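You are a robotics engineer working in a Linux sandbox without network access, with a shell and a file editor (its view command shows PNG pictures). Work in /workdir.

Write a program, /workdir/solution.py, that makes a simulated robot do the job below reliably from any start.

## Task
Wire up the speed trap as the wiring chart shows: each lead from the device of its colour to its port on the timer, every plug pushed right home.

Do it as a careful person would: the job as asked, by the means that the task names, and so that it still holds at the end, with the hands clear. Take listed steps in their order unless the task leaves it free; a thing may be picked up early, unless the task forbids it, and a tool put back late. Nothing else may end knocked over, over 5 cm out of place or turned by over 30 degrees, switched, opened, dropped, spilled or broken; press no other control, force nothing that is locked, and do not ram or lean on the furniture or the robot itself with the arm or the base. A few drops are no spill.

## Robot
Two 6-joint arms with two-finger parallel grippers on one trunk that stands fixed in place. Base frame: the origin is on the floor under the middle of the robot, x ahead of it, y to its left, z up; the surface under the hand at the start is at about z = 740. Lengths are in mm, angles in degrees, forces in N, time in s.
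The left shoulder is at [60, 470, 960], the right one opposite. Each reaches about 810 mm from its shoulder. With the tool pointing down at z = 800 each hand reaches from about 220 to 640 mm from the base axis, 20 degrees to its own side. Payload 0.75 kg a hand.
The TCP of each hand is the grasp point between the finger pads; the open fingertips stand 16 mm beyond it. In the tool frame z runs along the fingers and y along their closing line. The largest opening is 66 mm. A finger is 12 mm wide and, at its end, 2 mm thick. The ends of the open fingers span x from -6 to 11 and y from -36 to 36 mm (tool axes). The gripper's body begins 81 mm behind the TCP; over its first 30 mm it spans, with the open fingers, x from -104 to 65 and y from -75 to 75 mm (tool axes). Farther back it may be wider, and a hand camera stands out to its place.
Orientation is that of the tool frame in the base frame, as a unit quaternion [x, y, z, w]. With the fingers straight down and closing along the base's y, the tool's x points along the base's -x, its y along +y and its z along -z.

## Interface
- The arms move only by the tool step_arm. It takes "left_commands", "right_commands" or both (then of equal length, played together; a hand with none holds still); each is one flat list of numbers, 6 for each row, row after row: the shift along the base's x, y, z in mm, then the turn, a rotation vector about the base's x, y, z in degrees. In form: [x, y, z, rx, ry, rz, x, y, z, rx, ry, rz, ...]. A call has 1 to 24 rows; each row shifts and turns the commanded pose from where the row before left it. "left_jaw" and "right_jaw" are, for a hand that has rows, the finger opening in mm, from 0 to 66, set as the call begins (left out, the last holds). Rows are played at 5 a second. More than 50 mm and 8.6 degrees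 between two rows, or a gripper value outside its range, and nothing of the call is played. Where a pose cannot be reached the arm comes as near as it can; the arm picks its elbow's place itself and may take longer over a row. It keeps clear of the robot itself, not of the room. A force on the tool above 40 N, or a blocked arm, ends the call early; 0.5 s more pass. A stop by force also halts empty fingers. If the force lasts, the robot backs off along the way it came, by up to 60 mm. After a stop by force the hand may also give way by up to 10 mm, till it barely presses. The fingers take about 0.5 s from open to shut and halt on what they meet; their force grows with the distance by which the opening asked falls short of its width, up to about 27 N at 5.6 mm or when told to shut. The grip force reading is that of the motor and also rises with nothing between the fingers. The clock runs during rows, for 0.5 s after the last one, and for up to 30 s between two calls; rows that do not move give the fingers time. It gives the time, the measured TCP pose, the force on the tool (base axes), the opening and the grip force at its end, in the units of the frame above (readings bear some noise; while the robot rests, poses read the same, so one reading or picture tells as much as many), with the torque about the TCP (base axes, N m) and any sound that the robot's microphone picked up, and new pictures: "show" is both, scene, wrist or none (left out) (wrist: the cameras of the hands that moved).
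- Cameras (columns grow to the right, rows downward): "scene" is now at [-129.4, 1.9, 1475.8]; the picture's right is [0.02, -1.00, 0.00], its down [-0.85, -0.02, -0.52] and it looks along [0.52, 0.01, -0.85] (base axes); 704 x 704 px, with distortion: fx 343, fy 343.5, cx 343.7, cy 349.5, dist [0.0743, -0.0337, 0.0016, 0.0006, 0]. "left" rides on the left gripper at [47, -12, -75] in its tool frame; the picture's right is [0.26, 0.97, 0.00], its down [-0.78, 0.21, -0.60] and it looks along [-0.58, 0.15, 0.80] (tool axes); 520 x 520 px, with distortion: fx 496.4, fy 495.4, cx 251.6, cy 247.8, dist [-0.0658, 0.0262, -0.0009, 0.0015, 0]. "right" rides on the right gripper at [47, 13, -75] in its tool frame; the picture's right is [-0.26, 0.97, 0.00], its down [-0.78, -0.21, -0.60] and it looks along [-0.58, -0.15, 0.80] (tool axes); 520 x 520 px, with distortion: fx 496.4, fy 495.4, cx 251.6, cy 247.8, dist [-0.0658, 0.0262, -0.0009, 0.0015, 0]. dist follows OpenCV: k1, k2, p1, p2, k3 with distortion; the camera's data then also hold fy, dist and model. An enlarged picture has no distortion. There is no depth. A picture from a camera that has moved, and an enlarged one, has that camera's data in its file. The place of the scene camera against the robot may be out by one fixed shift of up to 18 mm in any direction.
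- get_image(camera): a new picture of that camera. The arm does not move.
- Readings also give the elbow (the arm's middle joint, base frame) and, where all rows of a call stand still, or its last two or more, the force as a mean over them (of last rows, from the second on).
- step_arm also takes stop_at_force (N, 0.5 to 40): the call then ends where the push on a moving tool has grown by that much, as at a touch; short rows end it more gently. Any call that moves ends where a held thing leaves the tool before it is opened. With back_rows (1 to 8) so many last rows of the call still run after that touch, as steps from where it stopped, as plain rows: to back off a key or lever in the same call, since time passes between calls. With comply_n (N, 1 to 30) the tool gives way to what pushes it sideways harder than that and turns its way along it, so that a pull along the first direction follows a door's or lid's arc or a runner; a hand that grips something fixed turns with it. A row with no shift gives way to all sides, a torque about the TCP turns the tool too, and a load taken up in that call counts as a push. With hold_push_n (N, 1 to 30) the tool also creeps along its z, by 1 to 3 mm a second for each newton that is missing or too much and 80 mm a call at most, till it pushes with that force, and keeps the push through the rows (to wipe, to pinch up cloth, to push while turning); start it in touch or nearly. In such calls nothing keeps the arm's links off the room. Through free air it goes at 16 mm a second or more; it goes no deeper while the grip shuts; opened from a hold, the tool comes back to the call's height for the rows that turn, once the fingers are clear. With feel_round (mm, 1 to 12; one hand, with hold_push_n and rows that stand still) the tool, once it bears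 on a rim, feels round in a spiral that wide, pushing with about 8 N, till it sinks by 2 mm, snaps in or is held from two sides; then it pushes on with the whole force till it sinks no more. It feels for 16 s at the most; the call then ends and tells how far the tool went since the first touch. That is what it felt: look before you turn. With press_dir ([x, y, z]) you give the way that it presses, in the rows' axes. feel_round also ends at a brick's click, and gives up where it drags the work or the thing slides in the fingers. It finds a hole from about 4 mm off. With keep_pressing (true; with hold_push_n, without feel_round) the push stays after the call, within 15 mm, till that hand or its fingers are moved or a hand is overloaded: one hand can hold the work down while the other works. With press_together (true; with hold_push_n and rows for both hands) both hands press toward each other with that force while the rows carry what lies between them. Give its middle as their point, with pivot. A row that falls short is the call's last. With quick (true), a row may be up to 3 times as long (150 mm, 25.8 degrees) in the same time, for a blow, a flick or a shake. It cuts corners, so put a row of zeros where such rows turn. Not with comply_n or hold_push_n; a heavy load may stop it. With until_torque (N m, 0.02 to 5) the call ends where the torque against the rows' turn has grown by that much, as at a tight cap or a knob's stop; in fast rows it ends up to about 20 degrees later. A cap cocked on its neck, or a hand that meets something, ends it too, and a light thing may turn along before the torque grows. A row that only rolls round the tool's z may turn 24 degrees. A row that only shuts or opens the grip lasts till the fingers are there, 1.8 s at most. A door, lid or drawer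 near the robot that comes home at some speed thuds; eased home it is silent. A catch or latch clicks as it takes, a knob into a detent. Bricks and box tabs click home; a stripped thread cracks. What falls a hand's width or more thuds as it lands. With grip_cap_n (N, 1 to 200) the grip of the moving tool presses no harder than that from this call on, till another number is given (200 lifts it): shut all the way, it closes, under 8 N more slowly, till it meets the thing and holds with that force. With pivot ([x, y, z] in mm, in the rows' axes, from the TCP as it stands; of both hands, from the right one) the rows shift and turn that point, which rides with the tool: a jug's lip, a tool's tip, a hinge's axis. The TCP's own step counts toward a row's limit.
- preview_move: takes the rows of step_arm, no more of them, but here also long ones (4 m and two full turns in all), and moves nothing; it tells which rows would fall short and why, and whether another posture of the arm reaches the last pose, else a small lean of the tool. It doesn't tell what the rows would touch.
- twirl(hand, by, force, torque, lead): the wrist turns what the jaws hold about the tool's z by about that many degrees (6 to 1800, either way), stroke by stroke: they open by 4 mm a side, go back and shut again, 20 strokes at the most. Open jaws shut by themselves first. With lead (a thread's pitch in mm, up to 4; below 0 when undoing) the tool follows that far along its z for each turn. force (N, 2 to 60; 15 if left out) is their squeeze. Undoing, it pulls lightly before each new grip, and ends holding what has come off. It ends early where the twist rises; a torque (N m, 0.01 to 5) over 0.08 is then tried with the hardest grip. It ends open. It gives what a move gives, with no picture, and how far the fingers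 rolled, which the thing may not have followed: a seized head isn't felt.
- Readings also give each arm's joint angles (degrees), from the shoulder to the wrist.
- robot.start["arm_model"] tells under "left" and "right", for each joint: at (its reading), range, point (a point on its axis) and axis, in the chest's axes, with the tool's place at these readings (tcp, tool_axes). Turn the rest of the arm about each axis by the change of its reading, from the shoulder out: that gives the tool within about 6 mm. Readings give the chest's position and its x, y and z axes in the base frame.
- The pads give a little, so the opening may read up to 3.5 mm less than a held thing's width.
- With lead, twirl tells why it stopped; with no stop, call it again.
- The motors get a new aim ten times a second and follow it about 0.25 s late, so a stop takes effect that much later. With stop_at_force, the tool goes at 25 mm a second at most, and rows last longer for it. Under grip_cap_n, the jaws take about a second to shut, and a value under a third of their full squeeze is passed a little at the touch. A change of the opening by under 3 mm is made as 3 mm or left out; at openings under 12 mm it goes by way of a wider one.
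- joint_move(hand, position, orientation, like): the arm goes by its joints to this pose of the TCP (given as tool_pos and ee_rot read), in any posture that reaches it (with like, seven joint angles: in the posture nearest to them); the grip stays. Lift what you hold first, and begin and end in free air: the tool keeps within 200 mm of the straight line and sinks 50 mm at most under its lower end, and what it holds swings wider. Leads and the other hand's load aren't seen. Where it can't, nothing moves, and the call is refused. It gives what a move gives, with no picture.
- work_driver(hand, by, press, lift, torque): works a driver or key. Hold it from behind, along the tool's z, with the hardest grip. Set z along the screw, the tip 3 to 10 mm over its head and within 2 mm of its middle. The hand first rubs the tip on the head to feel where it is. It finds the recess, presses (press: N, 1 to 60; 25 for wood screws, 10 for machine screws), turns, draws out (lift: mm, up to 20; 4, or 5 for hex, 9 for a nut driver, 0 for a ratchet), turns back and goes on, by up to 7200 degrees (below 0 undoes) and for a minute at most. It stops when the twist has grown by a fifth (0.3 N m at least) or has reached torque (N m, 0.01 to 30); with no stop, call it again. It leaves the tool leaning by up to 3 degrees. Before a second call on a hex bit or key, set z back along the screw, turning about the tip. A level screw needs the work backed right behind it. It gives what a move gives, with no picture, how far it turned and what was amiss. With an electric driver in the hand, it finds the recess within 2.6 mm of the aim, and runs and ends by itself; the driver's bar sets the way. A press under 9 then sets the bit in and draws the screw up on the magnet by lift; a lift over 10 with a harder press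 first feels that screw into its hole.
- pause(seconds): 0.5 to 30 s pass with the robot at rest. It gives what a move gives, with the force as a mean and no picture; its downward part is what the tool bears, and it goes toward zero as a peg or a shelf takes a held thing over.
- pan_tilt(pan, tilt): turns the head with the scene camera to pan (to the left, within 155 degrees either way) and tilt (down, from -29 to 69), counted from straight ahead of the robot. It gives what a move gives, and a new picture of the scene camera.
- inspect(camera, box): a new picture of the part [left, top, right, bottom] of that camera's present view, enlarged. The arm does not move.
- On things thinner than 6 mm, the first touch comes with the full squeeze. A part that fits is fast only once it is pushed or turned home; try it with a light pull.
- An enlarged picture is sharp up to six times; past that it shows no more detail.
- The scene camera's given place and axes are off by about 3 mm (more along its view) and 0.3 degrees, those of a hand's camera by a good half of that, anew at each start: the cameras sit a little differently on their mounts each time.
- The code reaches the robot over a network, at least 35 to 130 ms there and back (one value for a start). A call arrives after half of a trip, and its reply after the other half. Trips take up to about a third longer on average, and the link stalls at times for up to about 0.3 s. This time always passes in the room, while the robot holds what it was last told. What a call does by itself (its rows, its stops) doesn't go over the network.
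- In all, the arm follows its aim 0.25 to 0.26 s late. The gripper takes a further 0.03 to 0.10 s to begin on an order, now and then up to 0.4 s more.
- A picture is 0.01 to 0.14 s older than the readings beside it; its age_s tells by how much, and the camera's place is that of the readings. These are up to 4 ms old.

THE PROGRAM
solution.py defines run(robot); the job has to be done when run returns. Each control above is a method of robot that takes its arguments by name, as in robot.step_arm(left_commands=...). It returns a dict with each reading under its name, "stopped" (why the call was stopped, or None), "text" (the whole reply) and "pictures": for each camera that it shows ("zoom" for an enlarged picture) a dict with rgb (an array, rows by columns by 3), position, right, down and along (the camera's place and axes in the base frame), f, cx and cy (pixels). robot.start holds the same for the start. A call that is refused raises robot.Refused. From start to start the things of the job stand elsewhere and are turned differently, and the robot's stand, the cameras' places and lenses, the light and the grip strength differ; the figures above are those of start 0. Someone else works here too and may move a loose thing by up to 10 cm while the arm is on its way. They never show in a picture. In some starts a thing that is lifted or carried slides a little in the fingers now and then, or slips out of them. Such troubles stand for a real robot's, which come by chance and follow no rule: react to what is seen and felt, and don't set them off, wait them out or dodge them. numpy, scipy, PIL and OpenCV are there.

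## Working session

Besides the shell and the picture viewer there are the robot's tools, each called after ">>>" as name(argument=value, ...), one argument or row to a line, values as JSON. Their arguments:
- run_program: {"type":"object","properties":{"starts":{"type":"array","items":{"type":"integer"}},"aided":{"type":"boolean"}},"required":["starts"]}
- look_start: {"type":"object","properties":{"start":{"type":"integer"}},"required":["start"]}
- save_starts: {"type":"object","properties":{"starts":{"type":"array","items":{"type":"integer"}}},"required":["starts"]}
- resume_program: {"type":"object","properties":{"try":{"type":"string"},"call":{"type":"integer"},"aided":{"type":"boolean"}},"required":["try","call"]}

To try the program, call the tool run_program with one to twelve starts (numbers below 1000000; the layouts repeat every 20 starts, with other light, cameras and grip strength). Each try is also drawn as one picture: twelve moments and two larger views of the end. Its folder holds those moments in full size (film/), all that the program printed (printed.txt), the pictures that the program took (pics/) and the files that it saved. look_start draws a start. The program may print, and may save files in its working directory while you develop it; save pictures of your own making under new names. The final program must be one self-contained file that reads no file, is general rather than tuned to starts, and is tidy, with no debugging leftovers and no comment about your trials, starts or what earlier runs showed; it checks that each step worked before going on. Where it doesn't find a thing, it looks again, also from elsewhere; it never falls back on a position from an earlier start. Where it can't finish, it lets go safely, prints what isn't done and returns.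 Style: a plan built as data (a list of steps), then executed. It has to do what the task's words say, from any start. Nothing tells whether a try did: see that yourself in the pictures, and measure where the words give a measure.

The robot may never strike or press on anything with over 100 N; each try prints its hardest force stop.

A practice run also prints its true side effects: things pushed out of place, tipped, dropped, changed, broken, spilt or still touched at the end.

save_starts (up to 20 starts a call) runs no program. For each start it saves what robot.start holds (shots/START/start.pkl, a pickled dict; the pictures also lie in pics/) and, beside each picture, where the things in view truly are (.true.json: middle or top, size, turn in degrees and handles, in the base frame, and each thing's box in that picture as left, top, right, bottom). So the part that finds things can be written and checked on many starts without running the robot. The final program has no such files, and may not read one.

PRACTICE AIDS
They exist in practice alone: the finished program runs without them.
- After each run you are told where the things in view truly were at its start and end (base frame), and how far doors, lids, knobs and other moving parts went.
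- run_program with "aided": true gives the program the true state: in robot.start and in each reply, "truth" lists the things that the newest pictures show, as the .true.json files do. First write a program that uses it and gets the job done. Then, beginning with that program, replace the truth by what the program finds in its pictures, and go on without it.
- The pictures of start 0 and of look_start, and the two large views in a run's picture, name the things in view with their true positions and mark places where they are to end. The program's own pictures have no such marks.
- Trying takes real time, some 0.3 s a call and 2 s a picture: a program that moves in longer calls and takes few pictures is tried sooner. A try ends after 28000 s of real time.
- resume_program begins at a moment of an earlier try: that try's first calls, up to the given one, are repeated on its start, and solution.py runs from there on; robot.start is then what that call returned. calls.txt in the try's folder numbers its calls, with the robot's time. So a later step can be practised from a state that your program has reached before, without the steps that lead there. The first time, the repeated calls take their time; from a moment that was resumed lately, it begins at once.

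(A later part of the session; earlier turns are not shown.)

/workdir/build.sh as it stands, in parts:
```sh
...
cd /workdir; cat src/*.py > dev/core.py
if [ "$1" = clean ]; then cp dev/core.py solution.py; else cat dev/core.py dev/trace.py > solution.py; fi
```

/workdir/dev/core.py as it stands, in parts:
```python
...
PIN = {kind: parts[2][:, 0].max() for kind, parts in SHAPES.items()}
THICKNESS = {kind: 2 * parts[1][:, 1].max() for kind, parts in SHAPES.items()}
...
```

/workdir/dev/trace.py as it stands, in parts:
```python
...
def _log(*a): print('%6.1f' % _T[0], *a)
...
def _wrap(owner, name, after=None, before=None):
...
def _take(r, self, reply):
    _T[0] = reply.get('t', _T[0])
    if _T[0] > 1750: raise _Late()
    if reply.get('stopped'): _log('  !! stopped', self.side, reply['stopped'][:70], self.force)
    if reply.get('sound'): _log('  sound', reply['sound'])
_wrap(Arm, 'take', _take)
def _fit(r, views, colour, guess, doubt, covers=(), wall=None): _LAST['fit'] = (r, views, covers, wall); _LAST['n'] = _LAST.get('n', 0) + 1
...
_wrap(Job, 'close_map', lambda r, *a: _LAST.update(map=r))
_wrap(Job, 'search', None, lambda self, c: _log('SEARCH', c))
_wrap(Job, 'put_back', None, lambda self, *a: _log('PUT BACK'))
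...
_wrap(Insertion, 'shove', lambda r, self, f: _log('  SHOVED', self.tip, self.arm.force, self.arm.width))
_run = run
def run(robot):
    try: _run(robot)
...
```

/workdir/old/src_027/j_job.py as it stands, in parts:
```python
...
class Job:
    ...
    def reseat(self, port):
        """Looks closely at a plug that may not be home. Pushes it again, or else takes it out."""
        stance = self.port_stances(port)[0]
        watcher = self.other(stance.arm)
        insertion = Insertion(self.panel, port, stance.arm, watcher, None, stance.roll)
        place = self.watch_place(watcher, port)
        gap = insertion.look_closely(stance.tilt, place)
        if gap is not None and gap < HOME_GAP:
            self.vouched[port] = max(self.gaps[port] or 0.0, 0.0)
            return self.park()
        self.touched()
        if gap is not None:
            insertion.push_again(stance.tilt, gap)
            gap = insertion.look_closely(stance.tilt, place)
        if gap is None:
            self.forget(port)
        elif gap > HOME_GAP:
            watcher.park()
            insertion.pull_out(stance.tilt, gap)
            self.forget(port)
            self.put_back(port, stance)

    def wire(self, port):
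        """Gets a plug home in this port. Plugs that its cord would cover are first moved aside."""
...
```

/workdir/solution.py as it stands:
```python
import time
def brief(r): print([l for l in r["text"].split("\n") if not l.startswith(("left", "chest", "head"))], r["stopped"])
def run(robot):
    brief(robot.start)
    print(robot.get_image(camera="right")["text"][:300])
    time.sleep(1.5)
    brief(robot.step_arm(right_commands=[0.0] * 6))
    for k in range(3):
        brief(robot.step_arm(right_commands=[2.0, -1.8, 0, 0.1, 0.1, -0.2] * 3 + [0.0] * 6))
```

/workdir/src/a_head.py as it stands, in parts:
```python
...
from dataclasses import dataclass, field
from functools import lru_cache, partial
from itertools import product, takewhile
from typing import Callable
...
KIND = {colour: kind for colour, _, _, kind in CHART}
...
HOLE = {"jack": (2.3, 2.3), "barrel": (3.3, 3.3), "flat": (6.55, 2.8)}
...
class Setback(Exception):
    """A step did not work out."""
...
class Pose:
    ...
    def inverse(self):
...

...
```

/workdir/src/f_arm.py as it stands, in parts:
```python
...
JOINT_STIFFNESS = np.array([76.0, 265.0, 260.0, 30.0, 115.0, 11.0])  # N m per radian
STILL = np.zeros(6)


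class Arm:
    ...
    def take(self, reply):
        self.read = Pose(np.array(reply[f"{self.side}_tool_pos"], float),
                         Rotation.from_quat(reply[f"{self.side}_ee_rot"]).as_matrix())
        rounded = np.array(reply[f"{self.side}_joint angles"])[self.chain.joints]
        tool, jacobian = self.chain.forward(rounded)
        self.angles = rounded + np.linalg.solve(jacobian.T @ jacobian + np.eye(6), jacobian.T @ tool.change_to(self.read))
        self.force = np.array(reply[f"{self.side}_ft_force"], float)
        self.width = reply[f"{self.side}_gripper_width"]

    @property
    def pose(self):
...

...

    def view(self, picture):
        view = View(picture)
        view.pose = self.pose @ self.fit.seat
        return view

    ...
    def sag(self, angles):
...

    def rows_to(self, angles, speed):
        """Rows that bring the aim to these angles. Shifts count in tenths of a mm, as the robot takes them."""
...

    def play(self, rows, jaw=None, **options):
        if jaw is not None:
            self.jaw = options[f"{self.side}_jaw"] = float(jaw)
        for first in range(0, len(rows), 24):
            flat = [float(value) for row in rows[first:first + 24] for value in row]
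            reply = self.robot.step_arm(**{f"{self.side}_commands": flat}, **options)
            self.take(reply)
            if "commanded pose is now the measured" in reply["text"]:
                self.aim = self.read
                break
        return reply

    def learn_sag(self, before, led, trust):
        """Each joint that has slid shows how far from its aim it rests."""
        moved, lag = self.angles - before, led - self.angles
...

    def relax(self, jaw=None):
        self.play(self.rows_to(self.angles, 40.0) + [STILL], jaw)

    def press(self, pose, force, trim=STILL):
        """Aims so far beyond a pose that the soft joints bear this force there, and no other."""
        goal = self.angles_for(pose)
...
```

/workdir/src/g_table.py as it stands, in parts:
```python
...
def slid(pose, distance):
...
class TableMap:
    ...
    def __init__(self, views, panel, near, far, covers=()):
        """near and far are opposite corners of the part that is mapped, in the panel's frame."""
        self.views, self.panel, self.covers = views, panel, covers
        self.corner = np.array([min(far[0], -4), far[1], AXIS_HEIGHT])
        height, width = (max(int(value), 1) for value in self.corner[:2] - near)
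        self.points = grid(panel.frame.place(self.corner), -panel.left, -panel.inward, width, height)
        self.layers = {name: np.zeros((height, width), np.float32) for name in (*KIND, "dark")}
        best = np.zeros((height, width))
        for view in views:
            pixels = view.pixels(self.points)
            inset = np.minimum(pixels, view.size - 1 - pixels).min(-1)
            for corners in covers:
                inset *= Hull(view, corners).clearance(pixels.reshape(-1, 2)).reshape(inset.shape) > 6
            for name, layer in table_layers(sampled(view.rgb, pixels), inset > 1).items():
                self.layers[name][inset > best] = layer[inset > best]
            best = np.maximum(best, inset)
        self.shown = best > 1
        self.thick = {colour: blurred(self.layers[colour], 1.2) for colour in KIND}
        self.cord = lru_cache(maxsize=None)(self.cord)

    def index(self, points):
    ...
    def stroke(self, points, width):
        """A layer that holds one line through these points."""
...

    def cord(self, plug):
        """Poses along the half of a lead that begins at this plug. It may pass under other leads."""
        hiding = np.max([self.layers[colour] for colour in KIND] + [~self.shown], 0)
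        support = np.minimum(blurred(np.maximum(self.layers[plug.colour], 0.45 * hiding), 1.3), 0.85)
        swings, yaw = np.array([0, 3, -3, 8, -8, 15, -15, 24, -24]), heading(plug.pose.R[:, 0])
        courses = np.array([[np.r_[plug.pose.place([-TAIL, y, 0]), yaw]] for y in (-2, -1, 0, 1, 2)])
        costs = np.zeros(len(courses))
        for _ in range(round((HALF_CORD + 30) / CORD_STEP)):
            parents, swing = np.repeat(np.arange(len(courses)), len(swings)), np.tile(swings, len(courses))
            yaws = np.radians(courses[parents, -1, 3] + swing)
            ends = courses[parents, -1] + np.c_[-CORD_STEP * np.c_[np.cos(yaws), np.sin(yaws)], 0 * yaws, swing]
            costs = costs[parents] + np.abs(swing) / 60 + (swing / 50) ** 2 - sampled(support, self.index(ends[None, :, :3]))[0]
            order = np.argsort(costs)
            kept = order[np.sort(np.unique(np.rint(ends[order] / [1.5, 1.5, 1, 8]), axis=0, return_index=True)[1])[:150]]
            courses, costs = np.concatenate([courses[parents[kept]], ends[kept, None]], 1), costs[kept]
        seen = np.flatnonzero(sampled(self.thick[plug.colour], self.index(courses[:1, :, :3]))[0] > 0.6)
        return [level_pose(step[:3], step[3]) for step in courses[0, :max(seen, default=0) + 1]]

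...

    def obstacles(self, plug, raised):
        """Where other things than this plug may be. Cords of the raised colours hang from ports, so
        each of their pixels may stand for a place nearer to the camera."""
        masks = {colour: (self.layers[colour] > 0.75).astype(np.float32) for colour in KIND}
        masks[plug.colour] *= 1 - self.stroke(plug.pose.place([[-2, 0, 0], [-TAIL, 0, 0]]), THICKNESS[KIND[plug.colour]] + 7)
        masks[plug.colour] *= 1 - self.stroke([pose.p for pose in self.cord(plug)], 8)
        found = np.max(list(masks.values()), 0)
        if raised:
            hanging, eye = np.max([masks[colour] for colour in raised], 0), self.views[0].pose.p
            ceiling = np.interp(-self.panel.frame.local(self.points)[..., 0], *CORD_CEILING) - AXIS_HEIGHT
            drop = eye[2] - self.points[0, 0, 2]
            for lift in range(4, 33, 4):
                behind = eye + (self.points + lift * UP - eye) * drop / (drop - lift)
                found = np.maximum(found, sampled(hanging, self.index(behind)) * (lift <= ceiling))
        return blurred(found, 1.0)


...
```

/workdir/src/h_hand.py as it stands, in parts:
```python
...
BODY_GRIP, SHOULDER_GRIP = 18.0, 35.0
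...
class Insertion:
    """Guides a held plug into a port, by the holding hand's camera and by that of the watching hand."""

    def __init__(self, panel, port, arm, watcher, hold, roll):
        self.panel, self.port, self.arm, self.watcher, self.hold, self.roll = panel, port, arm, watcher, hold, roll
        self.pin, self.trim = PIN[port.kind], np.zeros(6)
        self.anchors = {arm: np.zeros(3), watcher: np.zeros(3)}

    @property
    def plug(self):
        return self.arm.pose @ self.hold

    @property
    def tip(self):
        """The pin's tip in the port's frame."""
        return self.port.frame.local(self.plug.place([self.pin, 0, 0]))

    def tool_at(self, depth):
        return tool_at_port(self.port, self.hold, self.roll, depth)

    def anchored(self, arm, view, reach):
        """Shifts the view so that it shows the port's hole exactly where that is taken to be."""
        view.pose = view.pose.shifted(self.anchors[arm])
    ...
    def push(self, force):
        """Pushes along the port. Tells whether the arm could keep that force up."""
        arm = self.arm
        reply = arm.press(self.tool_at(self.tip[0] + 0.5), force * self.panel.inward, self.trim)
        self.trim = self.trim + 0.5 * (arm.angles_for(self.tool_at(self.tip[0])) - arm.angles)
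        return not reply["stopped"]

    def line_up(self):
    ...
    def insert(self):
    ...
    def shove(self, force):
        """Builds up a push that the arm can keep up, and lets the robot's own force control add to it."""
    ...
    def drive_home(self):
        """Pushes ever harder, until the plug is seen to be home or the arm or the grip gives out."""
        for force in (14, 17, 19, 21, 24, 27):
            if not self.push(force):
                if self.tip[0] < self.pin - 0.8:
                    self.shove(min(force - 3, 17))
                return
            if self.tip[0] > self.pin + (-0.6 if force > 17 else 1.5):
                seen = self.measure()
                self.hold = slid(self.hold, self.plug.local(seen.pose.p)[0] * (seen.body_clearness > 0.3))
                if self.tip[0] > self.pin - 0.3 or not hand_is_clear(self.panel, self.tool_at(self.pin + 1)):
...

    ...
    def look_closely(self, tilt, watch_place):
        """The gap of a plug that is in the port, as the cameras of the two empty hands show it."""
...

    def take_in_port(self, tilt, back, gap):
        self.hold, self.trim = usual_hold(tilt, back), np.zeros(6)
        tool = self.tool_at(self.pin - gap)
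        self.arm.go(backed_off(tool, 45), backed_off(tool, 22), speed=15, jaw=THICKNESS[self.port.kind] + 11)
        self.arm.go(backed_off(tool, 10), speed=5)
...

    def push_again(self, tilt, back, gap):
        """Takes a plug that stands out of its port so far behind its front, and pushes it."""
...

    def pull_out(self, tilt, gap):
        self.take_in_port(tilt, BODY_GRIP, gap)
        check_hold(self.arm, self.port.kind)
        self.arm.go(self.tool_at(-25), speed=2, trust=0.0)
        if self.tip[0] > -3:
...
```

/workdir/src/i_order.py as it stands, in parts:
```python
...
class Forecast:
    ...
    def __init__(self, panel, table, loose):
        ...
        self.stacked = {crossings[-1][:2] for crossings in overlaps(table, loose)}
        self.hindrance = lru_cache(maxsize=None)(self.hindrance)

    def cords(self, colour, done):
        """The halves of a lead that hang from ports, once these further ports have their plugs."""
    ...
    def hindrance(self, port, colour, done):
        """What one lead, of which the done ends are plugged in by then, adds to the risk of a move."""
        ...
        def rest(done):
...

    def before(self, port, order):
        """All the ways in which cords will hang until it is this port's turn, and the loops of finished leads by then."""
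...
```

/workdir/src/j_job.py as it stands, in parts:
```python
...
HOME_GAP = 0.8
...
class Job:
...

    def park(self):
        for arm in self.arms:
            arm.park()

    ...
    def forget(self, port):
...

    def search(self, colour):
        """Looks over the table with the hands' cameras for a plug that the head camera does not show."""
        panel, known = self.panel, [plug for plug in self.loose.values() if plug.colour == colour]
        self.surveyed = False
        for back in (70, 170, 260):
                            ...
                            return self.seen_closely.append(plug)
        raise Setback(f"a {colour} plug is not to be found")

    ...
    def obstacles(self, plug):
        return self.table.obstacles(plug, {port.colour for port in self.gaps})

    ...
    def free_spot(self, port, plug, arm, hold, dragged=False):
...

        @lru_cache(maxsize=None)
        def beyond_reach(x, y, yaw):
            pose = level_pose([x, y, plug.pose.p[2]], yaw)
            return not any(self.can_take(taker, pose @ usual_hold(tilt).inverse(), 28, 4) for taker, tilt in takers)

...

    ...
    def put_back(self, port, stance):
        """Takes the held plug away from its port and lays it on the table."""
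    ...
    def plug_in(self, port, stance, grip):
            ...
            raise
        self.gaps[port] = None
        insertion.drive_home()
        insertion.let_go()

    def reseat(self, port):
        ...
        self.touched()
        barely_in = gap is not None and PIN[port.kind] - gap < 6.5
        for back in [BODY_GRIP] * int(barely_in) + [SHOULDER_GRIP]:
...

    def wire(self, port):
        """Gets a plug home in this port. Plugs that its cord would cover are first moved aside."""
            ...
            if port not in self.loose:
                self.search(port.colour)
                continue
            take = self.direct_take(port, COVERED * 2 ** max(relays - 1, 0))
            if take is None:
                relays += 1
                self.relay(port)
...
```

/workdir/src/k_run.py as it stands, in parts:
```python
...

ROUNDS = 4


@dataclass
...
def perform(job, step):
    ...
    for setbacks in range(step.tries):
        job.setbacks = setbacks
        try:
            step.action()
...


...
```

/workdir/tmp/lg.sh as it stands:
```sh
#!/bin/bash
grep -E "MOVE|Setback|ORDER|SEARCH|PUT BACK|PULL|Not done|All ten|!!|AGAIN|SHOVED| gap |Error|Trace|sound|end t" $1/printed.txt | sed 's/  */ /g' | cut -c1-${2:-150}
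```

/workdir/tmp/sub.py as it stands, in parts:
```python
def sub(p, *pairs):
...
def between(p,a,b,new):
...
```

>>> resume_program(
  try="028_start526",
  call=527,
)

```text
start 526: the program ran to its end; ended at 1022 s after 5 calls; force stops 0; side effects: trap blue lead a is still touched; picture: runs/030_start526/film.png
truly, at the start (base frame, mm): white lead middle [294.0, 199.0, 742.0]; white plug middle [412.0, 210.0, 746.0], turned -96.0 degrees; white plug middle [407.0, 164.0, 746.0], turned -96.0 degrees; green lead middle [309.0, -23.0, 742.0]; green plug middle [429.0, -36.0, 746.0], turned -107.0 degrees; green plug middle [416.0, -80.0, 746.0], turned -107.0 degrees; yellow lead middle [326.0, 318.0, 742.0]; yellow plug middle [447.0, 331.0, 746.0], turned -95.0 degrees; yellow plug middle [443.0, 285.0, 746.0], turned -95.0 degrees; blue lead middle [328.0, -194.0, 742.0]; blue plug middle [440.0, -154.0, 746.0], turned -82.0 degrees; blue plug middle [447.0, -199.0, 746.0], turned -82.0 degrees; red lead middle [312.0, 85.0, 742.0]; red plug middle [432.0, 68.0, 746.0], turned -109.0 degrees; red plug middle [417.0, 24.0, 746.0], turned -109.0 degrees
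truly, at the end (base frame, mm): white lead middle [395.0, 217.0, 758.0]; white plug middle [490.0, 334.0, 775.0], turned -88.0 degrees; white plug middle [491.0, 131.0, 776.0], turned -90.0 degrees; green lead middle [377.0, 146.0, 757.0]; green plug middle [493.0, 89.0, 776.0], turned -90.0 degrees; yellow lead middle [389.0, 165.0, 761.0]; yellow plug middle [493.0, 269.0, 776.0], turned -90.0 degrees; yellow plug middle [493.0, 47.0, 776.0], turned -90.0 degrees; blue lead middle [385.0, -98.0, 762.0]; blue plug middle [490.0, 5.0, 776.0], turned -89.0 degrees; blue plug middle [490.0, -199.0, 776.0], turned -90.0 degrees; red lead middle [376.0, -76.0, 758.0]; red plug middle [493.0, -37.0, 776.0], turned -90.0 degrees; red plug middle [493.0, -107.0, 776.0], turned -90.0 degrees; wiring chart middle [861.0, 28.0, 873.0], turned -92.0 degrees
['t: 1014.3', 'right_tool_pos: [481.4, 7.4, 790.9]', 'right_ee_rot: [-0.01, 0.972, -0.006, 0.236]', 'right_ft_force: [-18.8, -0.6, -4.2]', 'right_torque: [0.06, 0.24, 0.08]', 'right_gripper_width: 16.9', 'right_grip_force: 32.9', 'right_joint angles: [55.4, 61.8, 0.0, 43.8, -25.9, 61.0, 64.3]', 'right_elbow: [226.0, -229.1, 1049.0]', "right joints allow a turn about the tool's z of: [110.0, -240.0]", 'heard: snap'] None
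taken
['t: 1017.3', 'right_tool_pos: [481.3, 7.6, 791.4]', 'right_ee_rot: [-0.009, 0.972, -0.006, 0.235]', 'right_ft_force: [-2.1, -4.4, -0.8]', 'right_mean force: [-2.8, -4.59, -1.14]', 'right_torque: [0.09, -0.08, 0.07]', 'right_gripper_width: 16.9', 'right_grip_force: 33.3', 'right_joint angles: [55.4, 61.9, 0.0, 43.6, -25.7, 61.2, 64.3]', 'right_elbow: [226.0, -229.1, 1049.0]', "right joints allow a turn about the tool's z of: [110.0, -240.0]"] None
['t: 1018.8', 'right_tool_pos: [481.4, 7.5, 791.4]', 'right_ee_rot: [-0.01, 0.972, -0.006, 0.234]', 'right_ft_force: [-3.8, -4.4, 0.6]', 'right_torque: [0.1, -0.11, 0.09]', 'right_gripper_width: 16.9', 'right_grip_force: 33.6', 'right_joint angles: [55.3, 61.9, 0.0, 43.6, -25.5, 61.2, 63.9]', 'right_elbow: [226.0, -229.1, 1049.0]', "right joints allow a turn about the tool's z of: [110.0, -240.0]"] None
['t: 1020.2', 'right_tool_pos: [481.6, 7.7, 791.0]', 'right_ee_rot: [-0.007, 0.973, -0.002, 0.231]', 'right_ft_force: [-1.0, 4.0, 5.0]', 'right_torque: [-0.16, -0.06, -0.14]', 'right_gripper_width: 16.9', 'right_grip_force: 33.2', 'right_joint angles: [55.2, 61.8, 0.0, 43.6, -24.9, 61.0, 63.9]', 'right_elbow: [226.9, -230.0, 1049.0]', "right joints allow a turn about the tool's z of: [110.0, -240.0]"] None
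['t: 1021.7', 'right_tool_pos: [481.7, 7.5, 791.0]', 'right_ee_rot: [-0.009, 0.974, 0.001, 0.228]', 'right_ft_force: [-2.7, 5.9, 5.3]', 'right_torque: [-0.16, -0.06, -0.07]', 'right_gripper_width: 16.9', 'right_grip_force: 32.9', 'right_joint angles: [55.0, 61.6, 0.0, 44.0, -24.4, 60.6, 63.5]', 'right_elbow: [227.0, -231.1, 1051.2]', "right joints allow a turn about the tool's z of: [110.0, -230.0]"] None
```

```bash
cd /workdir; cp old/solution_028.py solution.py; grep -rh "heard" runs/*/printed.txt | grep -oE "heard: [a-z ,]+" | sort | uniq -c; for f in $(grep -l SHOVED runs/02[78]*/printed.txt); do echo == $f; grep -A9 SHOVED $f | grep -vE "learn|ORDER" | cut -c1-130; done | head -90
```

```text
      1 heard: snap
== runs/028_start1043/printed.txt
 127.8   SHOVED [ 8.7  -1.94 -0.65] [-30.1   8.7   2.3] 10.6
 127.8   letgo [ 8.7  -1.94 -0.65] [-30.1   8.7   2.3] 10.6
 137.0 SURVEY d008 home 1 tDC IN:-0.6/0.78 | w0.80 g0.63 g0.69 y0.76 y0.73 b0.75 b0.66 r0.67 r0.67
 137.0 MOVE plug white POWER left tilt 18 roll 0 (-104 182 36) grip 18/0 (6.5, 6.5) cost 0.0 burden 11.3 
 146.4   hover d009 moved [-0.07 -0.61 -0.56]
 152.8   down [-1.07 -1.61  0.27 -0.17 -0.16  0.09] [ 0.2 -0.9  1.2]
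 155.3   width 10.4
 166.7   approach (-21, -18) [-18.41  -0.2    0.4 ] [ 0.07 -0.01 -0.24] [-3.5  1.   0.1]
```

```bash
cd /workdir; for s in 222 627 733 838 1150 1254; do echo == $s; tmp/lg.sh runs/028_start$s 140 | grep -vE "ORDER|MOVE plug" ; done; grep -B12 -A6 "passed its limit" runs/028_start1254/printed.txt | cut -c1-170
```

```text
== 222
 79.4 MOVE shift yellow timer RESET left tilt 18 roll 0.0 (-83 201 5) grip 18/-0 (6.5, 6.5) cost 0.0 burden 0.0 to (-46 188 -0)
 179.4 MOVE relay white POWER left tilt 18 roll 0.0 (-86 180 28) grip 34/-0 (6.5, 6.5) cost 6.1 burden 51.5 drag (-76 146 15)
 331.2 MOVE shift red timer FINISH left tilt 18 roll 0.0 (-59 46 -8) grip 18/0 (6.5, 6.5) cost 0.0 burden 0.0 to (-106 26 -15)
 480.5 MOVE relay red FINISH left tilt 18 roll 0.0 (-81 4 -12) grip 16/0 (6.5, 6.5) cost 1.3 burden 0.0 to (-106 -64 -30)
 598.1 MOVE relay red timer FINISH left tilt 18 roll 0.0 (-89 40 43) grip 18/-0 (6.5, 6.5) cost 0.0 burden 30.2 drag (-58 2 30)
 704.2 MOVE relay yellow timer RESET left tilt 18 roll 0.0 (-40 193 8) grip 23/-0 (6.5, 6.5) cost 4.4 burden 40.1 drag (-88 188 -0)
All ten plugs are home.
 end t=1026
== 627
 17.7 MOVE relay red FINISH left tilt 18 roll 0.0 (-32 12 -3) grip 18/0 (6.5, 6.5) cost 0.0 burden 0.0 to (-52 -99 -30)
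 52.1 MOVE shift green timer START right tilt 18 roll 0.0 (-118 -139 -23) grip 18/0 (6.5, 6.5) cost 0.0 burden 0.0 to (-178 -171 -45)
 145.8 MOVE shift green START right tilt 18 roll 0.0 (-104 -94 -20) grip 13/0 (6.5, 6.5) cost 3.1 burden 0.0 to (-46 -45 -0)
 999.4 !! stopped right stopped in row 6 (right hand): the arm was blocked; the commanded pose [-2.4 -1.5 1.2]
All ten plugs are home.
 end t=1010
== 733
 86.0 MOVE shift yellow timer RESET left tilt 12 roll 0.0 (-100 203 -36) grip 18/0 (6.5, 6.5) cost 0.0 burden 2.0 to (-100 177 -15)
 249.2 MOVE shift yellow timer RESET left tilt 18 roll 0.0 (-87 153 -24) grip 18/0 (6.5, 6.5) cost 0.0 burden 0.0 to (-58 189 0)
 495.4 MOVE shift red FINISH left tilt 18 roll 0.0 (-60 -30 -4) grip 18/-0 (6.5, 6.5) cost 0.0 burden 0.0 to (-100 -21 0)
All ten plugs are home.
 end t=900
== 838
 18.1 MOVE unhook green START left tilt 18 roll 0.0 (-73 -88 -22) grip 18/0 (6.5, 6.5) cost 0.0 burden 0.0 to (-83 -7 20)
 50.9 MOVE unhook white timer DC IN left tilt 18 roll 0.0 (-101 80 33) grip 18/0 (6.5, 6.5) cost 0.0 burden 0.0 to (-73 -61 -8)
 82.4 MOVE shift yellow RESET left tilt 12 roll 0.0 (-66 296 2) grip 18/0 (6.5, 6.5) cost 0.0 burden 0.0 to (-106 285 0)
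 110.8 MOVE shift yellow timer RESET left tilt 12 roll 0.0 (-83 252 1) grip 18/0 (6.5, 6.5) cost 0.0 burden 0.0 to (-46 201 -15)
 208.7 MOVE relay white timer DC IN left tilt 18 roll 0.0 (-95 -44 -71) grip 7/0 (6.5, 6.5) cost 5.6 burden 5.4 to (-124 -63 -75)
 309.8 MOVE relay red FINISH left tilt 18 roll 0.0 (-48 -46 -34) grip 18/-0 (6.5, 6.5) cost 0.1 burden 0.0 to (-142 -159 -30)
 971.1 MOVE relay blue timer OUT right tilt 18 roll 0.0 (-34 -200 -6) grip 18/-0 (6.5, 6.5) cost 0.0 burden 28.9 drag (-58 -189 0)
1002.4 MOVE relay blue timer OUT right tilt 18 roll 0.0 (-53 -184 6) grip 18/0 (6.5, 6.5) cost 0.2 burden 3.1 to (-124 -33 30)
All ten plugs are home.
 end t=1126
== 1150
 18.0 MOVE unhook red FINISH right tilt 18 roll 0.0 (-78 -49 12) grip 18/-0 (6.5, 6.5) cost 0.0 burden 0.0 to (-86 -129 -19)
 120.8 MOVE shift yellow timer RESET left tilt 18 roll 0.0 (-46 214 -11) grip 18/-0 (6.5, 6.5) cost 0.0 burden 0.0 to (-46 190 -15)
 211.1 MOVE relay white POWER left tilt 18 roll 0.0 (-79 171 17) grip 20/-0 (5, 6.5) cost 2.6 burden 35.3 drag (-76 136 -0)
 625.3 !! stopped right stopped in row 5 (right hand): the arm was blocked; the commanded pose [-2. -2.6 1. ]
 831.1 MOVE relay yellow timer RESET left tilt 18 roll 0.0 (-41 187 -2) grip 18/0 (6.5, 6.5) cost 0.6 burden 20.6 drag (-82 196 -0)
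All ten plugs are home.
 end t=923
== 1254
 75.8 MOVE shift yellow RESET left tilt 18 roll 0.0 (-169 222 29) grip 18/0 (6.5, 6.5) cost 0.0 burden 0.0 to (-64 219 15)
 105.2 MOVE shift yellow timer RESET left tilt 18 roll 0.0 (-123 164 7) grip 58/-3 (6.5, 5) cost 14.0 burden 19.2 drag (-112 183 15)
 129.2 !! stopped left stopped in row 2 (left hand): the force on the tool passed its limit a [-3.2 2.6 7.2]
 192.4 MOVE relay red FINISH left tilt 18 roll 0.0 (-73 16 -5) grip 18/-0 (6.5, 6.5) cost 0.0 burden 0.0 to (-124 -159 -30)
 227.7 MOVE shift green timer START right tilt 18 roll 0.0 (-97 -107 11) grip 18/-0 (6.5, 6.5) cost 0.0 burden 0.0 to (-112 -195 -15)
 482.2 MOVE relay green timer START left tilt 18 roll 0.0 (-134 -159 -82) grip 34/0 (6.5, 6.5) cost 6.0 burden 34.5 drag (-160 -207 -75)
 732.9 MOVE relay yellow timer RESET left tilt 18 roll 0.0 (-96 159 0) grip 48/-0 (6.5, 5) cost 10.7 burden 29.2 drag (-64 189 -0)
 905.1 MOVE relay blue timer OUT right tilt 18 roll 0.0 (-60 -233 20) grip 18/0 (6.5, 6.5) cost 0.6 burden 5.9 to (-130 -39 30)
All ten plugs are home.
 end t=1114
  85.5   learn 2 [ 0.65  0.26 -0.15 -0.56  0.62 -0.82  0.94 -6.29  2.15]
  85.5   hover d007 moved [0.64 0.49 0.07]
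  92.0   down [ 1.42  0.64  0.45  0.   -0.38  0.04] [-2.   1.2  8.5]
  94.5   width 10.5
 100.3   down [ 0.9  -0.49  0.62 -0.2   0.06  0.04] [-1.8  1.4  2.1]
 105.2 SURVEY d008 home 1 tDC IN:-0.5/0.83 | w0.78 g0.73 g0.74 y0.81 y0.72 b0.79 b0.75 r0.78 r0.74
 105.2 MOVE shift yellow timer RESET left tilt 18 roll 0.0 (-123 164 7) grip 58/-3 (6.5, 5) cost 14.0 burden 19.2 drag (-112 183 15)
 115.0   learn 6 [ 0.67  0.26 -0.13 -0.54  0.61 -0.81  1.16 -6.13  2.34]
 115.0   hover d009 moved [ 0.36  0.41 -0.3 ]
 121.8   down [ 2.04 -0.94  2.19 -0.21 -0.7   0.18] [ 0.3 -0.5  1.8]
 124.4   width 2.5
 128.4   down [ 0.01 -0.2  -1.85  0.17 -0.17 -0.21] [-6.9  3.5 11.4]
 129.2   !! stopped left stopped in row 2 (left hand): the force on the tool passed its limit a [-3.2  2.6  7.2]
 133.1 SURVEY d010 home 1 tDC IN:-0.5/0.83 | w0.77 g0.73 g0.73 y0.80 y0.82 b0.78 b0.76 r0.78 r0.74
 133.1 MOVE plug white POWER left tilt 12 roll 0 (-34 171 12) grip 18/0 (6.5, 6.5) cost 0.0 burden 0.0 
 142.1   learn 4 [ 0.61  0.24 -0.03 -0.77  0.43 -0.67  0.66 -6.43  2.05]
 142.1   hover d011 moved [0.53 0.24 0.03]
 149.0   down [-0.8  -1.18  0.61  0.17  0.21 -0.11] [-3.4  2.2  1.8]
 151.5   width 10.5
```

```bash
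cd /workdir; awk '$1>=590 || /Setback/' runs/028_start425/printed.txt | grep -v learn | cut -c1-150 | head -30; ls runs/028_start425/d0[45]*; cd runs/028_start425; python3 ../../tmp/cat.py ../../tmp/a.png 3 0.7 $(ls d0*survey.jpg | tail -6 | head -3) $(ls d0*hover.jpg | tail -5 | head -2) ../028_start1254/d009_hover.jpg
```

```text
 594.6 SURVEY d039 home 6 tDC IN:-0.5/0.81 POWER:-0.2/0.86 tRESET:-0.3/0.78 RESET:-0.2/0.55 tFINISH:-0.4/0.80 FINISH:-0.4/0.51 | g0.77 g0.73 b0.76 b0.
 594.6 MOVE plug green START left tilt 18 roll 0 (-68 -49 -6) grip 15/0 (6.5, 6.5) cost 1.1 burden 0.0 
 604.3   hover d040 moved [ 1.01  0.08 -0.  ]
 612.4   down [ 0.42 -2.34  1.38 -0.46 -0.31 -0.34] [ 0.3 -0.7  1.5]
 620.1   width 14.1
Setback in 'plug the green lead into START': the left hand does not hold the plug
 620.1 WITHDRAW
 626.5 SURVEY d041 home 6 tDC IN:-0.5/0.82 POWER:-0.2/0.86 tRESET:0.1/0.79 RESET:0.3/0.55 tFINISH:-0.4/0.81 FINISH:-0.4/0.51 | g0.71 g0.75 b0.75 b0.76
 626.5 MOVE plug green START left tilt 18 roll 0 (-69 -51 -8) grip 13/0 (6.5, 6.5) cost 3.7 burden 0.0 
 635.0   hover d042 moved [ 0.84 -0.04 -0.12]
 642.6   down [ 0.56  0.67 -0.35  0.11 -0.06  0.06] [-3.9  6.   2.5]
 650.2   width 14.6
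Setback in 'plug the green lead into START': the left hand does not hold the plug
 650.2 WITHDRAW
 656.7 SURVEY d043 home 6 tDC IN:-0.5/0.82 POWER:-0.2/0.86 tRESET:-0.3/0.79 RESET:0.3/0.55 tFINISH:-0.4/0.80 FINISH:-0.4/0.52 | g0.68 g0.75 b0.76 b0.7
 656.7 MOVE plug green START left tilt 12 roll 0 (-69 -50 -9) grip 13/-0 (6.5, 6.5) cost 3.1 burden 0.0 
 665.6   hover d044 moved [ 0.95  0.   -0.07]
 673.6   down [ 0.19 -1.78  1.49 -0.58 -0.22 -0.11] [ 0.1 -1.4  1.3]
 681.0   width 14.1
Setback in 'plug the green lead into START': the left hand does not hold the plug
 681.0 WITHDRAW
 687.4 SURVEY d045 home 6 tDC IN:-0.5/0.82 POWER:-0.2/0.86 tRESET:-0.3/0.78 RESET:0.3/0.56 tFINISH:0.1/0.80 FINISH:-0.4/0.51 | g0.69 g0.70 b0.76 b0.77
 687.4 MOVE plug green START left tilt 12 roll 0 (-69 -51 -10) grip 13/0 (6.5, 6.5) cost 3.1 burden 0.0 
 695.5   hover d046 moved [ 0.74  0.04 -0.25]
 703.5   down [-1.06 -0.6   0.42 -0.45 -0.09 -0.21] [ 0.7 -1.1  1.1]
 711.0   width 14.6
Setback in 'plug the green lead into START': the left hand does not hold the plug
 711.0 WITHDRAW
 717.3 SURVEY d047 home 6 tDC IN:-0.5/0.81 POWER:-0.2/0.85 tRESET:0.1/0.79 RESET:-0.2/0.55 tFINISH:-0.4/0.80 FINISH:-0.4/0.51 | g0.71 g0.72 b0.76 b0.7
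 717.3 MOVE relay green timer START right tilt 18 roll 0.0 (-98 -56 4) grip 18/-0 (3.8, 6.5) cost 3.2 burden 16.5 drag (-142 -69 -0)
runs/028_start425/d040_hover.jpg
runs/028_start425/d041_survey.jpg
runs/028_start425/d042_hover.jpg
runs/028_start425/d043_survey.jpg
runs/028_start425/d044_hover.jpg
runs/028_start425/d045_survey.jpg
runs/028_start425/d046_hover.jpg
runs/028_start425/d047_survey.jpg
runs/028_start425/d048_hover.jpg
```

View /workdir/tmp/a.png

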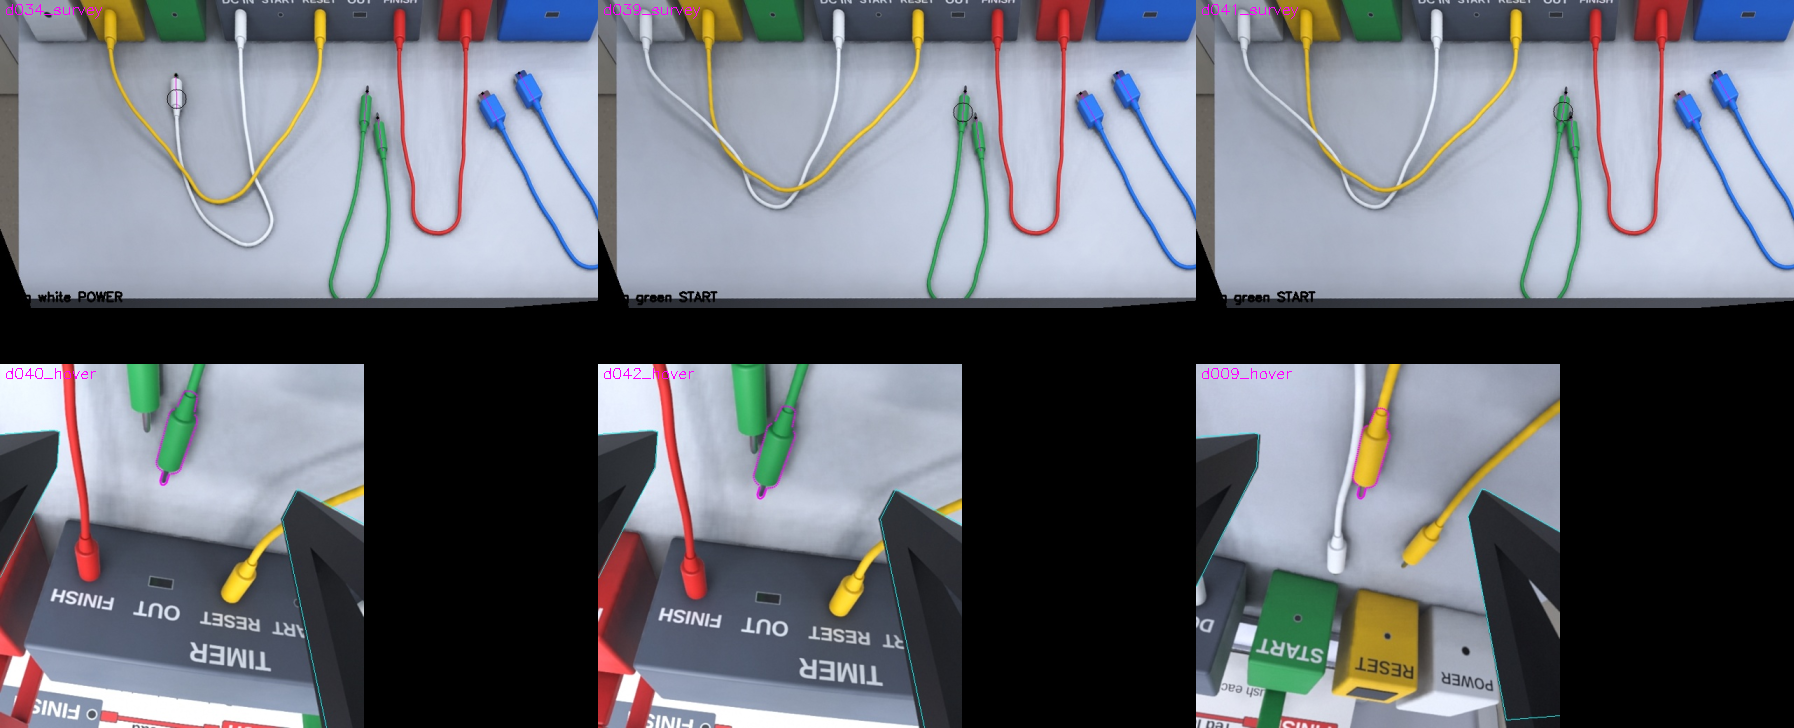

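```bash
cd /workdir; for f in $(grep -l "passed its limit" runs/02[5-7]*/printed.txt); do echo $f; grep -B5 -A2 "passed its limit" $f | cut -c1-150; done; cat tmp/rp.py; cat tmp/t27.py | head -40; cat tmp/sub.py
```

```text
runs/026_start10/printed.txt
 858.4   gap d062 0.8 timer OUT [[0.57 0.62 0.  ]]
 858.4   PUSH AGAIN (25, np.float64(0.8446195145796843))
 868.1   push 6 [ 8.11 -0.4  -0.29] [ 0.27 -0.06  0.14] [-10.6   4.4   2. ] 5.5
 871.0   push 12 [ 8.06 -0.32 -0.39] [ 0.69 -0.66 -0.23] [-17.7   5.    0.3] 5.2
 873.2   push 16 [ 8.29 -0.57  0.07] [ 1.03 -0.75 -0.71] [-20.9   3.6   2.8] 5.2
 874.7   !! stopped left stopped in row 5 (left hand): the force on the tool passed its limit a [-1.1 -0.4  1.4]
 874.7   letgo [ 7.99 -3.19 -2.04] [-1.1 -0.4  1.4] 5.5
 879.7   learn 3 [-0.13  0.1   0.35 -0.18  0.49  2.84  5.66  6.02  6.84]
# replay surveys of a run offline
import sys,os; sys.path.insert(0,'/workdir/dev'); sys.path.insert(0,'/workdir')
import off, pickle, glob, time, json, numpy as np, cv2
from solution import *
import solution as S
S._log=lambda *a:None
S._save=lambda *a,**k:'x'
class Rb: pass
def triples(d):
    fs=[f for f in sorted(glob.glob(d+'/pics/*_zoom.json')) if json.load(open(f))['position'][2]>1300]
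    fs=[f[:-5] for f in fs][3:]
    return [fs[i:i+3] for i in range(0,len(fs)-2,3)]
def job_of(d):
    s=int(d.rstrip('/').split('start')[1])%20
    rb=Rb(); rb.start=pickle.load(open(f'/workdir/shots/{s}/start.pkl','rb')); job=Job(rb)
    job.panel=Panel([Port(n,c,Pose(p,R),l) for n,c,p,R,l in pickle.load(open(d+'/panel.pkl','rb'))])
    job.park=lambda:None
    return job
def survey(job,tr):
    vs=[View(off.pic(f)) for f in tr]; job.scene_zoom=lambda *a,**k:vs.pop(0); job.surveyed=False; job.survey(); S._LAST['file']=None
def picture(job,label=''):
    im=S._picture(job)
    for p in job.loose.values():
        cv2.polylines(im,[S._px(job,np.array([q.p for q in job.table.cord(p)]))],False,(0,0,0),1)
        for c,q in job.table.crossings(p): cv2.circle(im,S._px(job,q.p).tolist(),7,dict(white=(255,255,255),red=(255,0,0),green=(0,255,0),blue=(0,0,255),yellow=(255,255,0))[c],2)
    cv2.putText(im,label,(5,25),0,0.8,(0,0,0),2)
    return im
if __name__=='__main__':
    os.chdir('/workdir/tmp'); ims=[]
    for a in sys.argv[3:]:
        d,ks=a.split(':'); d=glob.glob('/workdir/runs/'+d.replace('_','_start'))[0]; job=job_of(d); T=triples(d)
        for k in map(int,ks.split(',')):
            t0=time.time(); survey(job,T[k]); t1=time.time(); ims.append(picture(job,a.split(':')[0]+' %d'%k)); print(a,k,'%.1f %.1f'%(t1-t0,time.time()-t1))
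    off.save(ims,int(sys.argv[1]),float(sys.argv[2]))
import sys; sys.path.insert(0,'/workdir/tmp')
from rp import *
os.chdir('/workdir/tmp'); ims=[]
for a in sys.argv[1:]:
    d,k,name,side,drag=a.split(':'); d='/workdir/runs/'+d.replace('_','_start'); job=job_of(d); T=triples(d); survey(job,T[int(k)]); print(len(T),[p.name for p in job.loose])
    port=job.panel.ports[name.replace('_',' ')]; job.order=[port]
    if port not in job.loose: continue
    plug=job.loose[port]; im=S._picture(job)
    for i in range(3):
        t0=time.time(); sp=job.free_spot(port,plug,job.arms[side=='r'],usual_hold(18),drag=='d'); job.laid[port].append(sp)
        print(a,S._where(job,plug.pose),S._where(job,sp),'%.1f'%(time.time()-t0)); S._mark(job,im,sp,(0,0,0),3-i)
    ims.append(im)
off.save(ims,3,0.5)
def sub(p, *pairs):
    s=open(p).read()
    for a,b in pairs:
        assert s.count(a)==1,(p,a,s.count(a)); s=s.replace(a,b)
    open(p,'w').write(s)
def between(p,a,b,new):
    s=open(p).read(); i=s.index(a); j=s.index(b,i); open(p,'w').write(s[:i]+new+s[j:])
```

```bash
cd /workdir; cat > tmp/e40.py <<'E'
import sys; sys.path.insert(0,'/workdir/tmp')
from sub import *
sub('src/a_head.py',
("from functools import lru_cache, partial\nfrom itertools import product, takewhile", "from functools import lru_cache, partial, reduce\nfrom itertools import combinations, product, takewhile"))
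sub('src/f_arm.py',
("STILL = np.zeros(6)\n", "STRAINED = 4.0  # from this lead of the first joint's aim on, the robot may take the arm to be blocked\nSTILL = np.zeros(6)\n"),
("""        self.width = reply[f"{self.side}_gripper_width"]
""", """        twist = np.degrees(jacobian[:3, 0]) @ self.force / 1000 + jacobian[3:, 0] @ reply[f"{self.side}_torque"]
        self.strain = -math.degrees(twist / JOINT_STIFFNESS[0])
        self.width, self.time = reply[f"{self.side}_gripper_width"], reply["t"]
"""),
("""    def view(self, picture):
""", '''    @property
    def lead(self):
        """How far the joints' aims lie beyond the joints."""
        return self.chain.inverse(self.aim, self.angles)[0] - self.sag(self.angles) - self.angles

    def view(self, picture):
'''),
('''    def play(self, rows, jaw=None, **options):
        if jaw''', '''    def play(self, rows, jaw=None, **options):
        """Plays the rows that lead to the aim. A blocked arm drops its aim; if it has done so between two
        calls, only the lost strain of its first joint tells."""
        before, strain = self.read, self.strain
        if jaw'''),
("""                self.aim = self.read
                break
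        return reply
""", """                self.aim = self.read
                return reply
        if abs(strain) > STRAINED and (self.lead[0] - self.strain) / strain > 0.6:
            self.aim = reduce(Pose.nudged, rows, before)
        return reply
"""),
("""    def relax(self, jaw=None):
        self.play(""", '''    def relax(self, jaw=None):
        """Takes the push off the hand, a hard one bit by bit."""
        while abs(self.lead[0]) > STRAINED:
            self.play(self.rows_to(self.angles + 0.72 * self.lead, 40.0) + [STILL])
        self.play('''))
sub('src/g_table.py',
("        self.cord = lru_cache(maxsize=None)(self.cord)\n", "        self.cords = {}\n"),
('''    def cord(self, plug):
        """Poses along''', '''    def cord(self, plug):
        if plug not in self.cords:
            self.cords[plug] = self.follow_cord(plug)
        return self.cords[plug]

    def follow_cord(self, plug):
        """Poses along'''),
('''    def obstacles(self, plug, raised):
        """Where other things than this plug may be. Cords''', '''    def pin(self, plug):
        """A layer that holds the pin of a plug."""
        kind = KIND[plug.colour]
        return self.stroke([plug.pose.p, slid(plug.pose, PIN[kind] - HOLE[kind][0]).p], 2 * HOLE[kind][0])

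    def obstacles(self, plug, others, raised):
        """Where other things than this plug may be. Cords'''),
("        found = np.max(list(masks.values()), 0)\n", "        found = np.max([*masks.values(), *map(self.pin, others)], 0)\n"))
sub('src/i_order.py',
("        self.hindrance = lru_cache(maxsize=None)(self.hindrance)\n", ""))
between('src/i_order.py', "\n        @lru_cache(maxsize=None)\n        def rest", "    def before", '''        hindrance, rest = lru_cache(maxsize=None)(self.hindrance), {}
        for count in range(len(self.loose), -1, -1):
            for done in map(frozenset, combinations(self.loose, count)):
                ways = []
                for port in self.loose:
                    if port not in done:
                        risk, order = rest[done | {port}]
                        risk += sum(hindrance(port, colour, done & ends) for colour, ends in leads.items())
                        ways.append((risk, [port, *order]))
                rest[done] = min(ways, key=lambda way: way[0], default=(0.0, []))
        return rest[frozenset()][1]

''')
sub('src/h_hand.py',
("        self.pin, self.trim = PIN[port.kind], np.zeros(6)\n", "        self.pin, self.trim, self.snapped = PIN[port.kind], np.zeros(6), False\n"),
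("""        return not reply["stopped"]
""", """        self.snapped |= "snap" in reply["text"]
        return not reply["stopped"]
"""),
("until the plug is seen to be home or the arm or the grip gives out.", "until the plug is heard or seen to be home, or the arm or the grip gives out."),
("""                if self.tip[0] < self.pin - 0.8:
                    self.shove(min(force - 3, 17))
                return
            if self.tip[0] > self.pin + (-0.6 if force > 17 else 1.5):
""", """                if self.tip[0] < self.pin - 0.8 and not self.snapped:
                    self.shove(min(force - 3, 17))
                return
            if self.snapped and force > 17:
                return
            if self.tip[0] > self.pin + (-0.6 if force > 17 else 1.5):
"""),
("""    def take_in_port(self, tilt, back, gap):
""", """    def take_in_port(self, tilt, back, gap, room=11):
"""),
("jaw=THICKNESS[self.port.kind] + 11)", "jaw=THICKNESS[self.port.kind] + room)"),
("""    def pull_out(self, tilt, gap):
        self.take_in_port(tilt, BODY_GRIP, gap)
""", '''    def pull_out(self, tilt, gap):
        """Takes the plug out of its port. Its gap is None if it hangs there askew."""
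        self.take_in_port(tilt, BODY_GRIP, *((2.0, 24) if gap is None else (gap,)))
'''))
sub('src/j_job.py',
("""    def park(self):
        for arm""", """    @property
    def time(self):
        return max(arm.time for arm in self.arms)

    def park(self):
        for arm"""),
("""    def search(self, colour):
        \"\"\"Looks over the table with the hands' cameras for a plug that the head camera does not show.\"\"\"
        panel, known = self.panel, [plug for plug in self.loose.values() if plug.colour == colour]
""", """    def search(self, port):
        \"\"\"Looks over the table with the hands' cameras for a plug that the head camera does not show.
        If it is not there, it may hang askew in its port.\"\"\"
        panel, colour = self.panel, port.colour
        known = [plug for plug in self.loose.values() if plug.colour == colour]
"""),
("""        raise Setback(f"a {colour} plug is not to be found")""", """        self.gaps[port] = None
        raise Setback(f"a {colour} plug is not to be found")"""),
("self.search(port.colour)", "self.search(port)"),
("        return self.table.obstacles(plug, {port.colour for port in self.gaps})", "        others = [other for other in self.loose.values() if other is not plug]\n        return self.table.obstacles(plug, others, {port.colour for port in self.gaps})"),
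("""            if take is None:
                relays += 1""", """            if take is None or (self.setbacks == 2 and relays == 0):
                relays += 1"""))
between('src/j_job.py', "        barely_in = gap is not None", "    def wire(", """        if gap is not None:
            for back in (BODY_GRIP, SHOULDER_GRIP) if PIN[port.kind] - gap < 6.5 else (SHOULDER_GRIP,):
                insertion.push_again(stance.tilt, back, gap)
                gap = insertion.look_closely(stance.tilt, place)
                if gap is None or gap < HOME_GAP:
                    return
        watcher.park()
        self.forget(port)
        insertion.pull_out(stance.tilt, gap)
        self.put_back(port, stance)

""")
sub('src/k_run.py',
("ROUNDS = 4\n", "ROUNDS = 4\nPATIENCE = 4000.0  # seconds, after which no step is tried any more\n"),
("""        job.setbacks = setbacks
""", """        if job.time > PATIENCE:
            break
        job.setbacks = setbacks
"""))
sub('dev/trace.py',
("    if reply.get('sound'): _log('  sound', reply['sound'])\n", "    if reply.get('heard'): _log('  heard', reply['heard'])\n"),
("reply['stopped'][:70]", "reply['stopped'][:110].replace('\\n', ' ')"),
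("lambda self, c: _log('SEARCH', c)", "lambda self, c: _log('SEARCH', c.name)"),
("_run = run\n", """_red = reduce
def reduce(*a):
    _log('  !! RESYNC'); return _red(*a)
def _play(r, self, rows, jaw=None, **k):
    if 'hold_push_n' in k: _log('  text', [l for l in r['text'].split('\\n') if not l.startswith(('left_', 'right_', 'chest', 'head'))])
    if abs(self.lead[0] - self.strain) > 2: _log('  !! LEAD', self.side, self.lead[0], self.strain)
_wrap(Arm, 'play', _play)
_run = run
"""))
E
python3 tmp/e40.py && ./build.sh && python3 tmp/t31.py; grep -n "obstacles(" src/*.py dev/trace.py | cut -c1-140
```

```text
import (100, 102)
(114, 136)
0 (169, 222) (170, 222) (179, 222) 6.5 0.5 0.1 1.1
1 (182, 232) (182, 232) (182, 232) 6.5 0.5 0.1 1.7
2 (232, 232) (232, 232) (232, 232) 6.8 0.5 0.0 0.2
3 (235, 235) (235, 235) (235, 235) 7.0 0.5 0.0 0.2
4 (235, 235) (235, 235) (235, 235) 7.2 0.6 0.0 0.4
5 (235, 235) (235, 235) (235, 235) 7.6 0.5 0.1 0.3
6 (235, 235) (235, 235) (235, 235) 8.1 0.5 0.1 0.2
7 (240, 240) (240, 240) (240, 240) 5.9 0.4 0.1 2.2
8 (240, 240) (240, 240) (240, 240) 6.3 0.4 0.1 0.3
9 (242, 242) (242, 242) (242, 242) 6.4 0.4 0.2 0.3
10 (242, 242) (242, 242) (242, 242) 5.2 0.3 0.1 0.3
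11 (242, 242) (242, 242) (242, 242) 5.4 0.3 0.1 0.2
src/g_table.py:175:    def obstacles(self, plug, others, raised):
src/j_job.py:174:    def obstacles(self, plug):
src/j_job.py:176:        return self.table.obstacles(plug, others, {port.colour for port in self.gaps})
src/j_job.py:211:        obstacles = self.obstacles(plug)
src/j_job.py:231:        obstacles = self.obstacles(plug)
src/j_job.py:319:        obstacles = self.obstacles(plug)
src/j_job.py:418:                          and not grips(self.table, plug, self.obstacles(plug))[0].remote]
dev/trace.py:100:    _log('MOVE', _LAST['what'], stance.arm.side, 'tilt', stance.tilt, 'roll', stance.roll, _where(self, plug.pose), 'grip %
```

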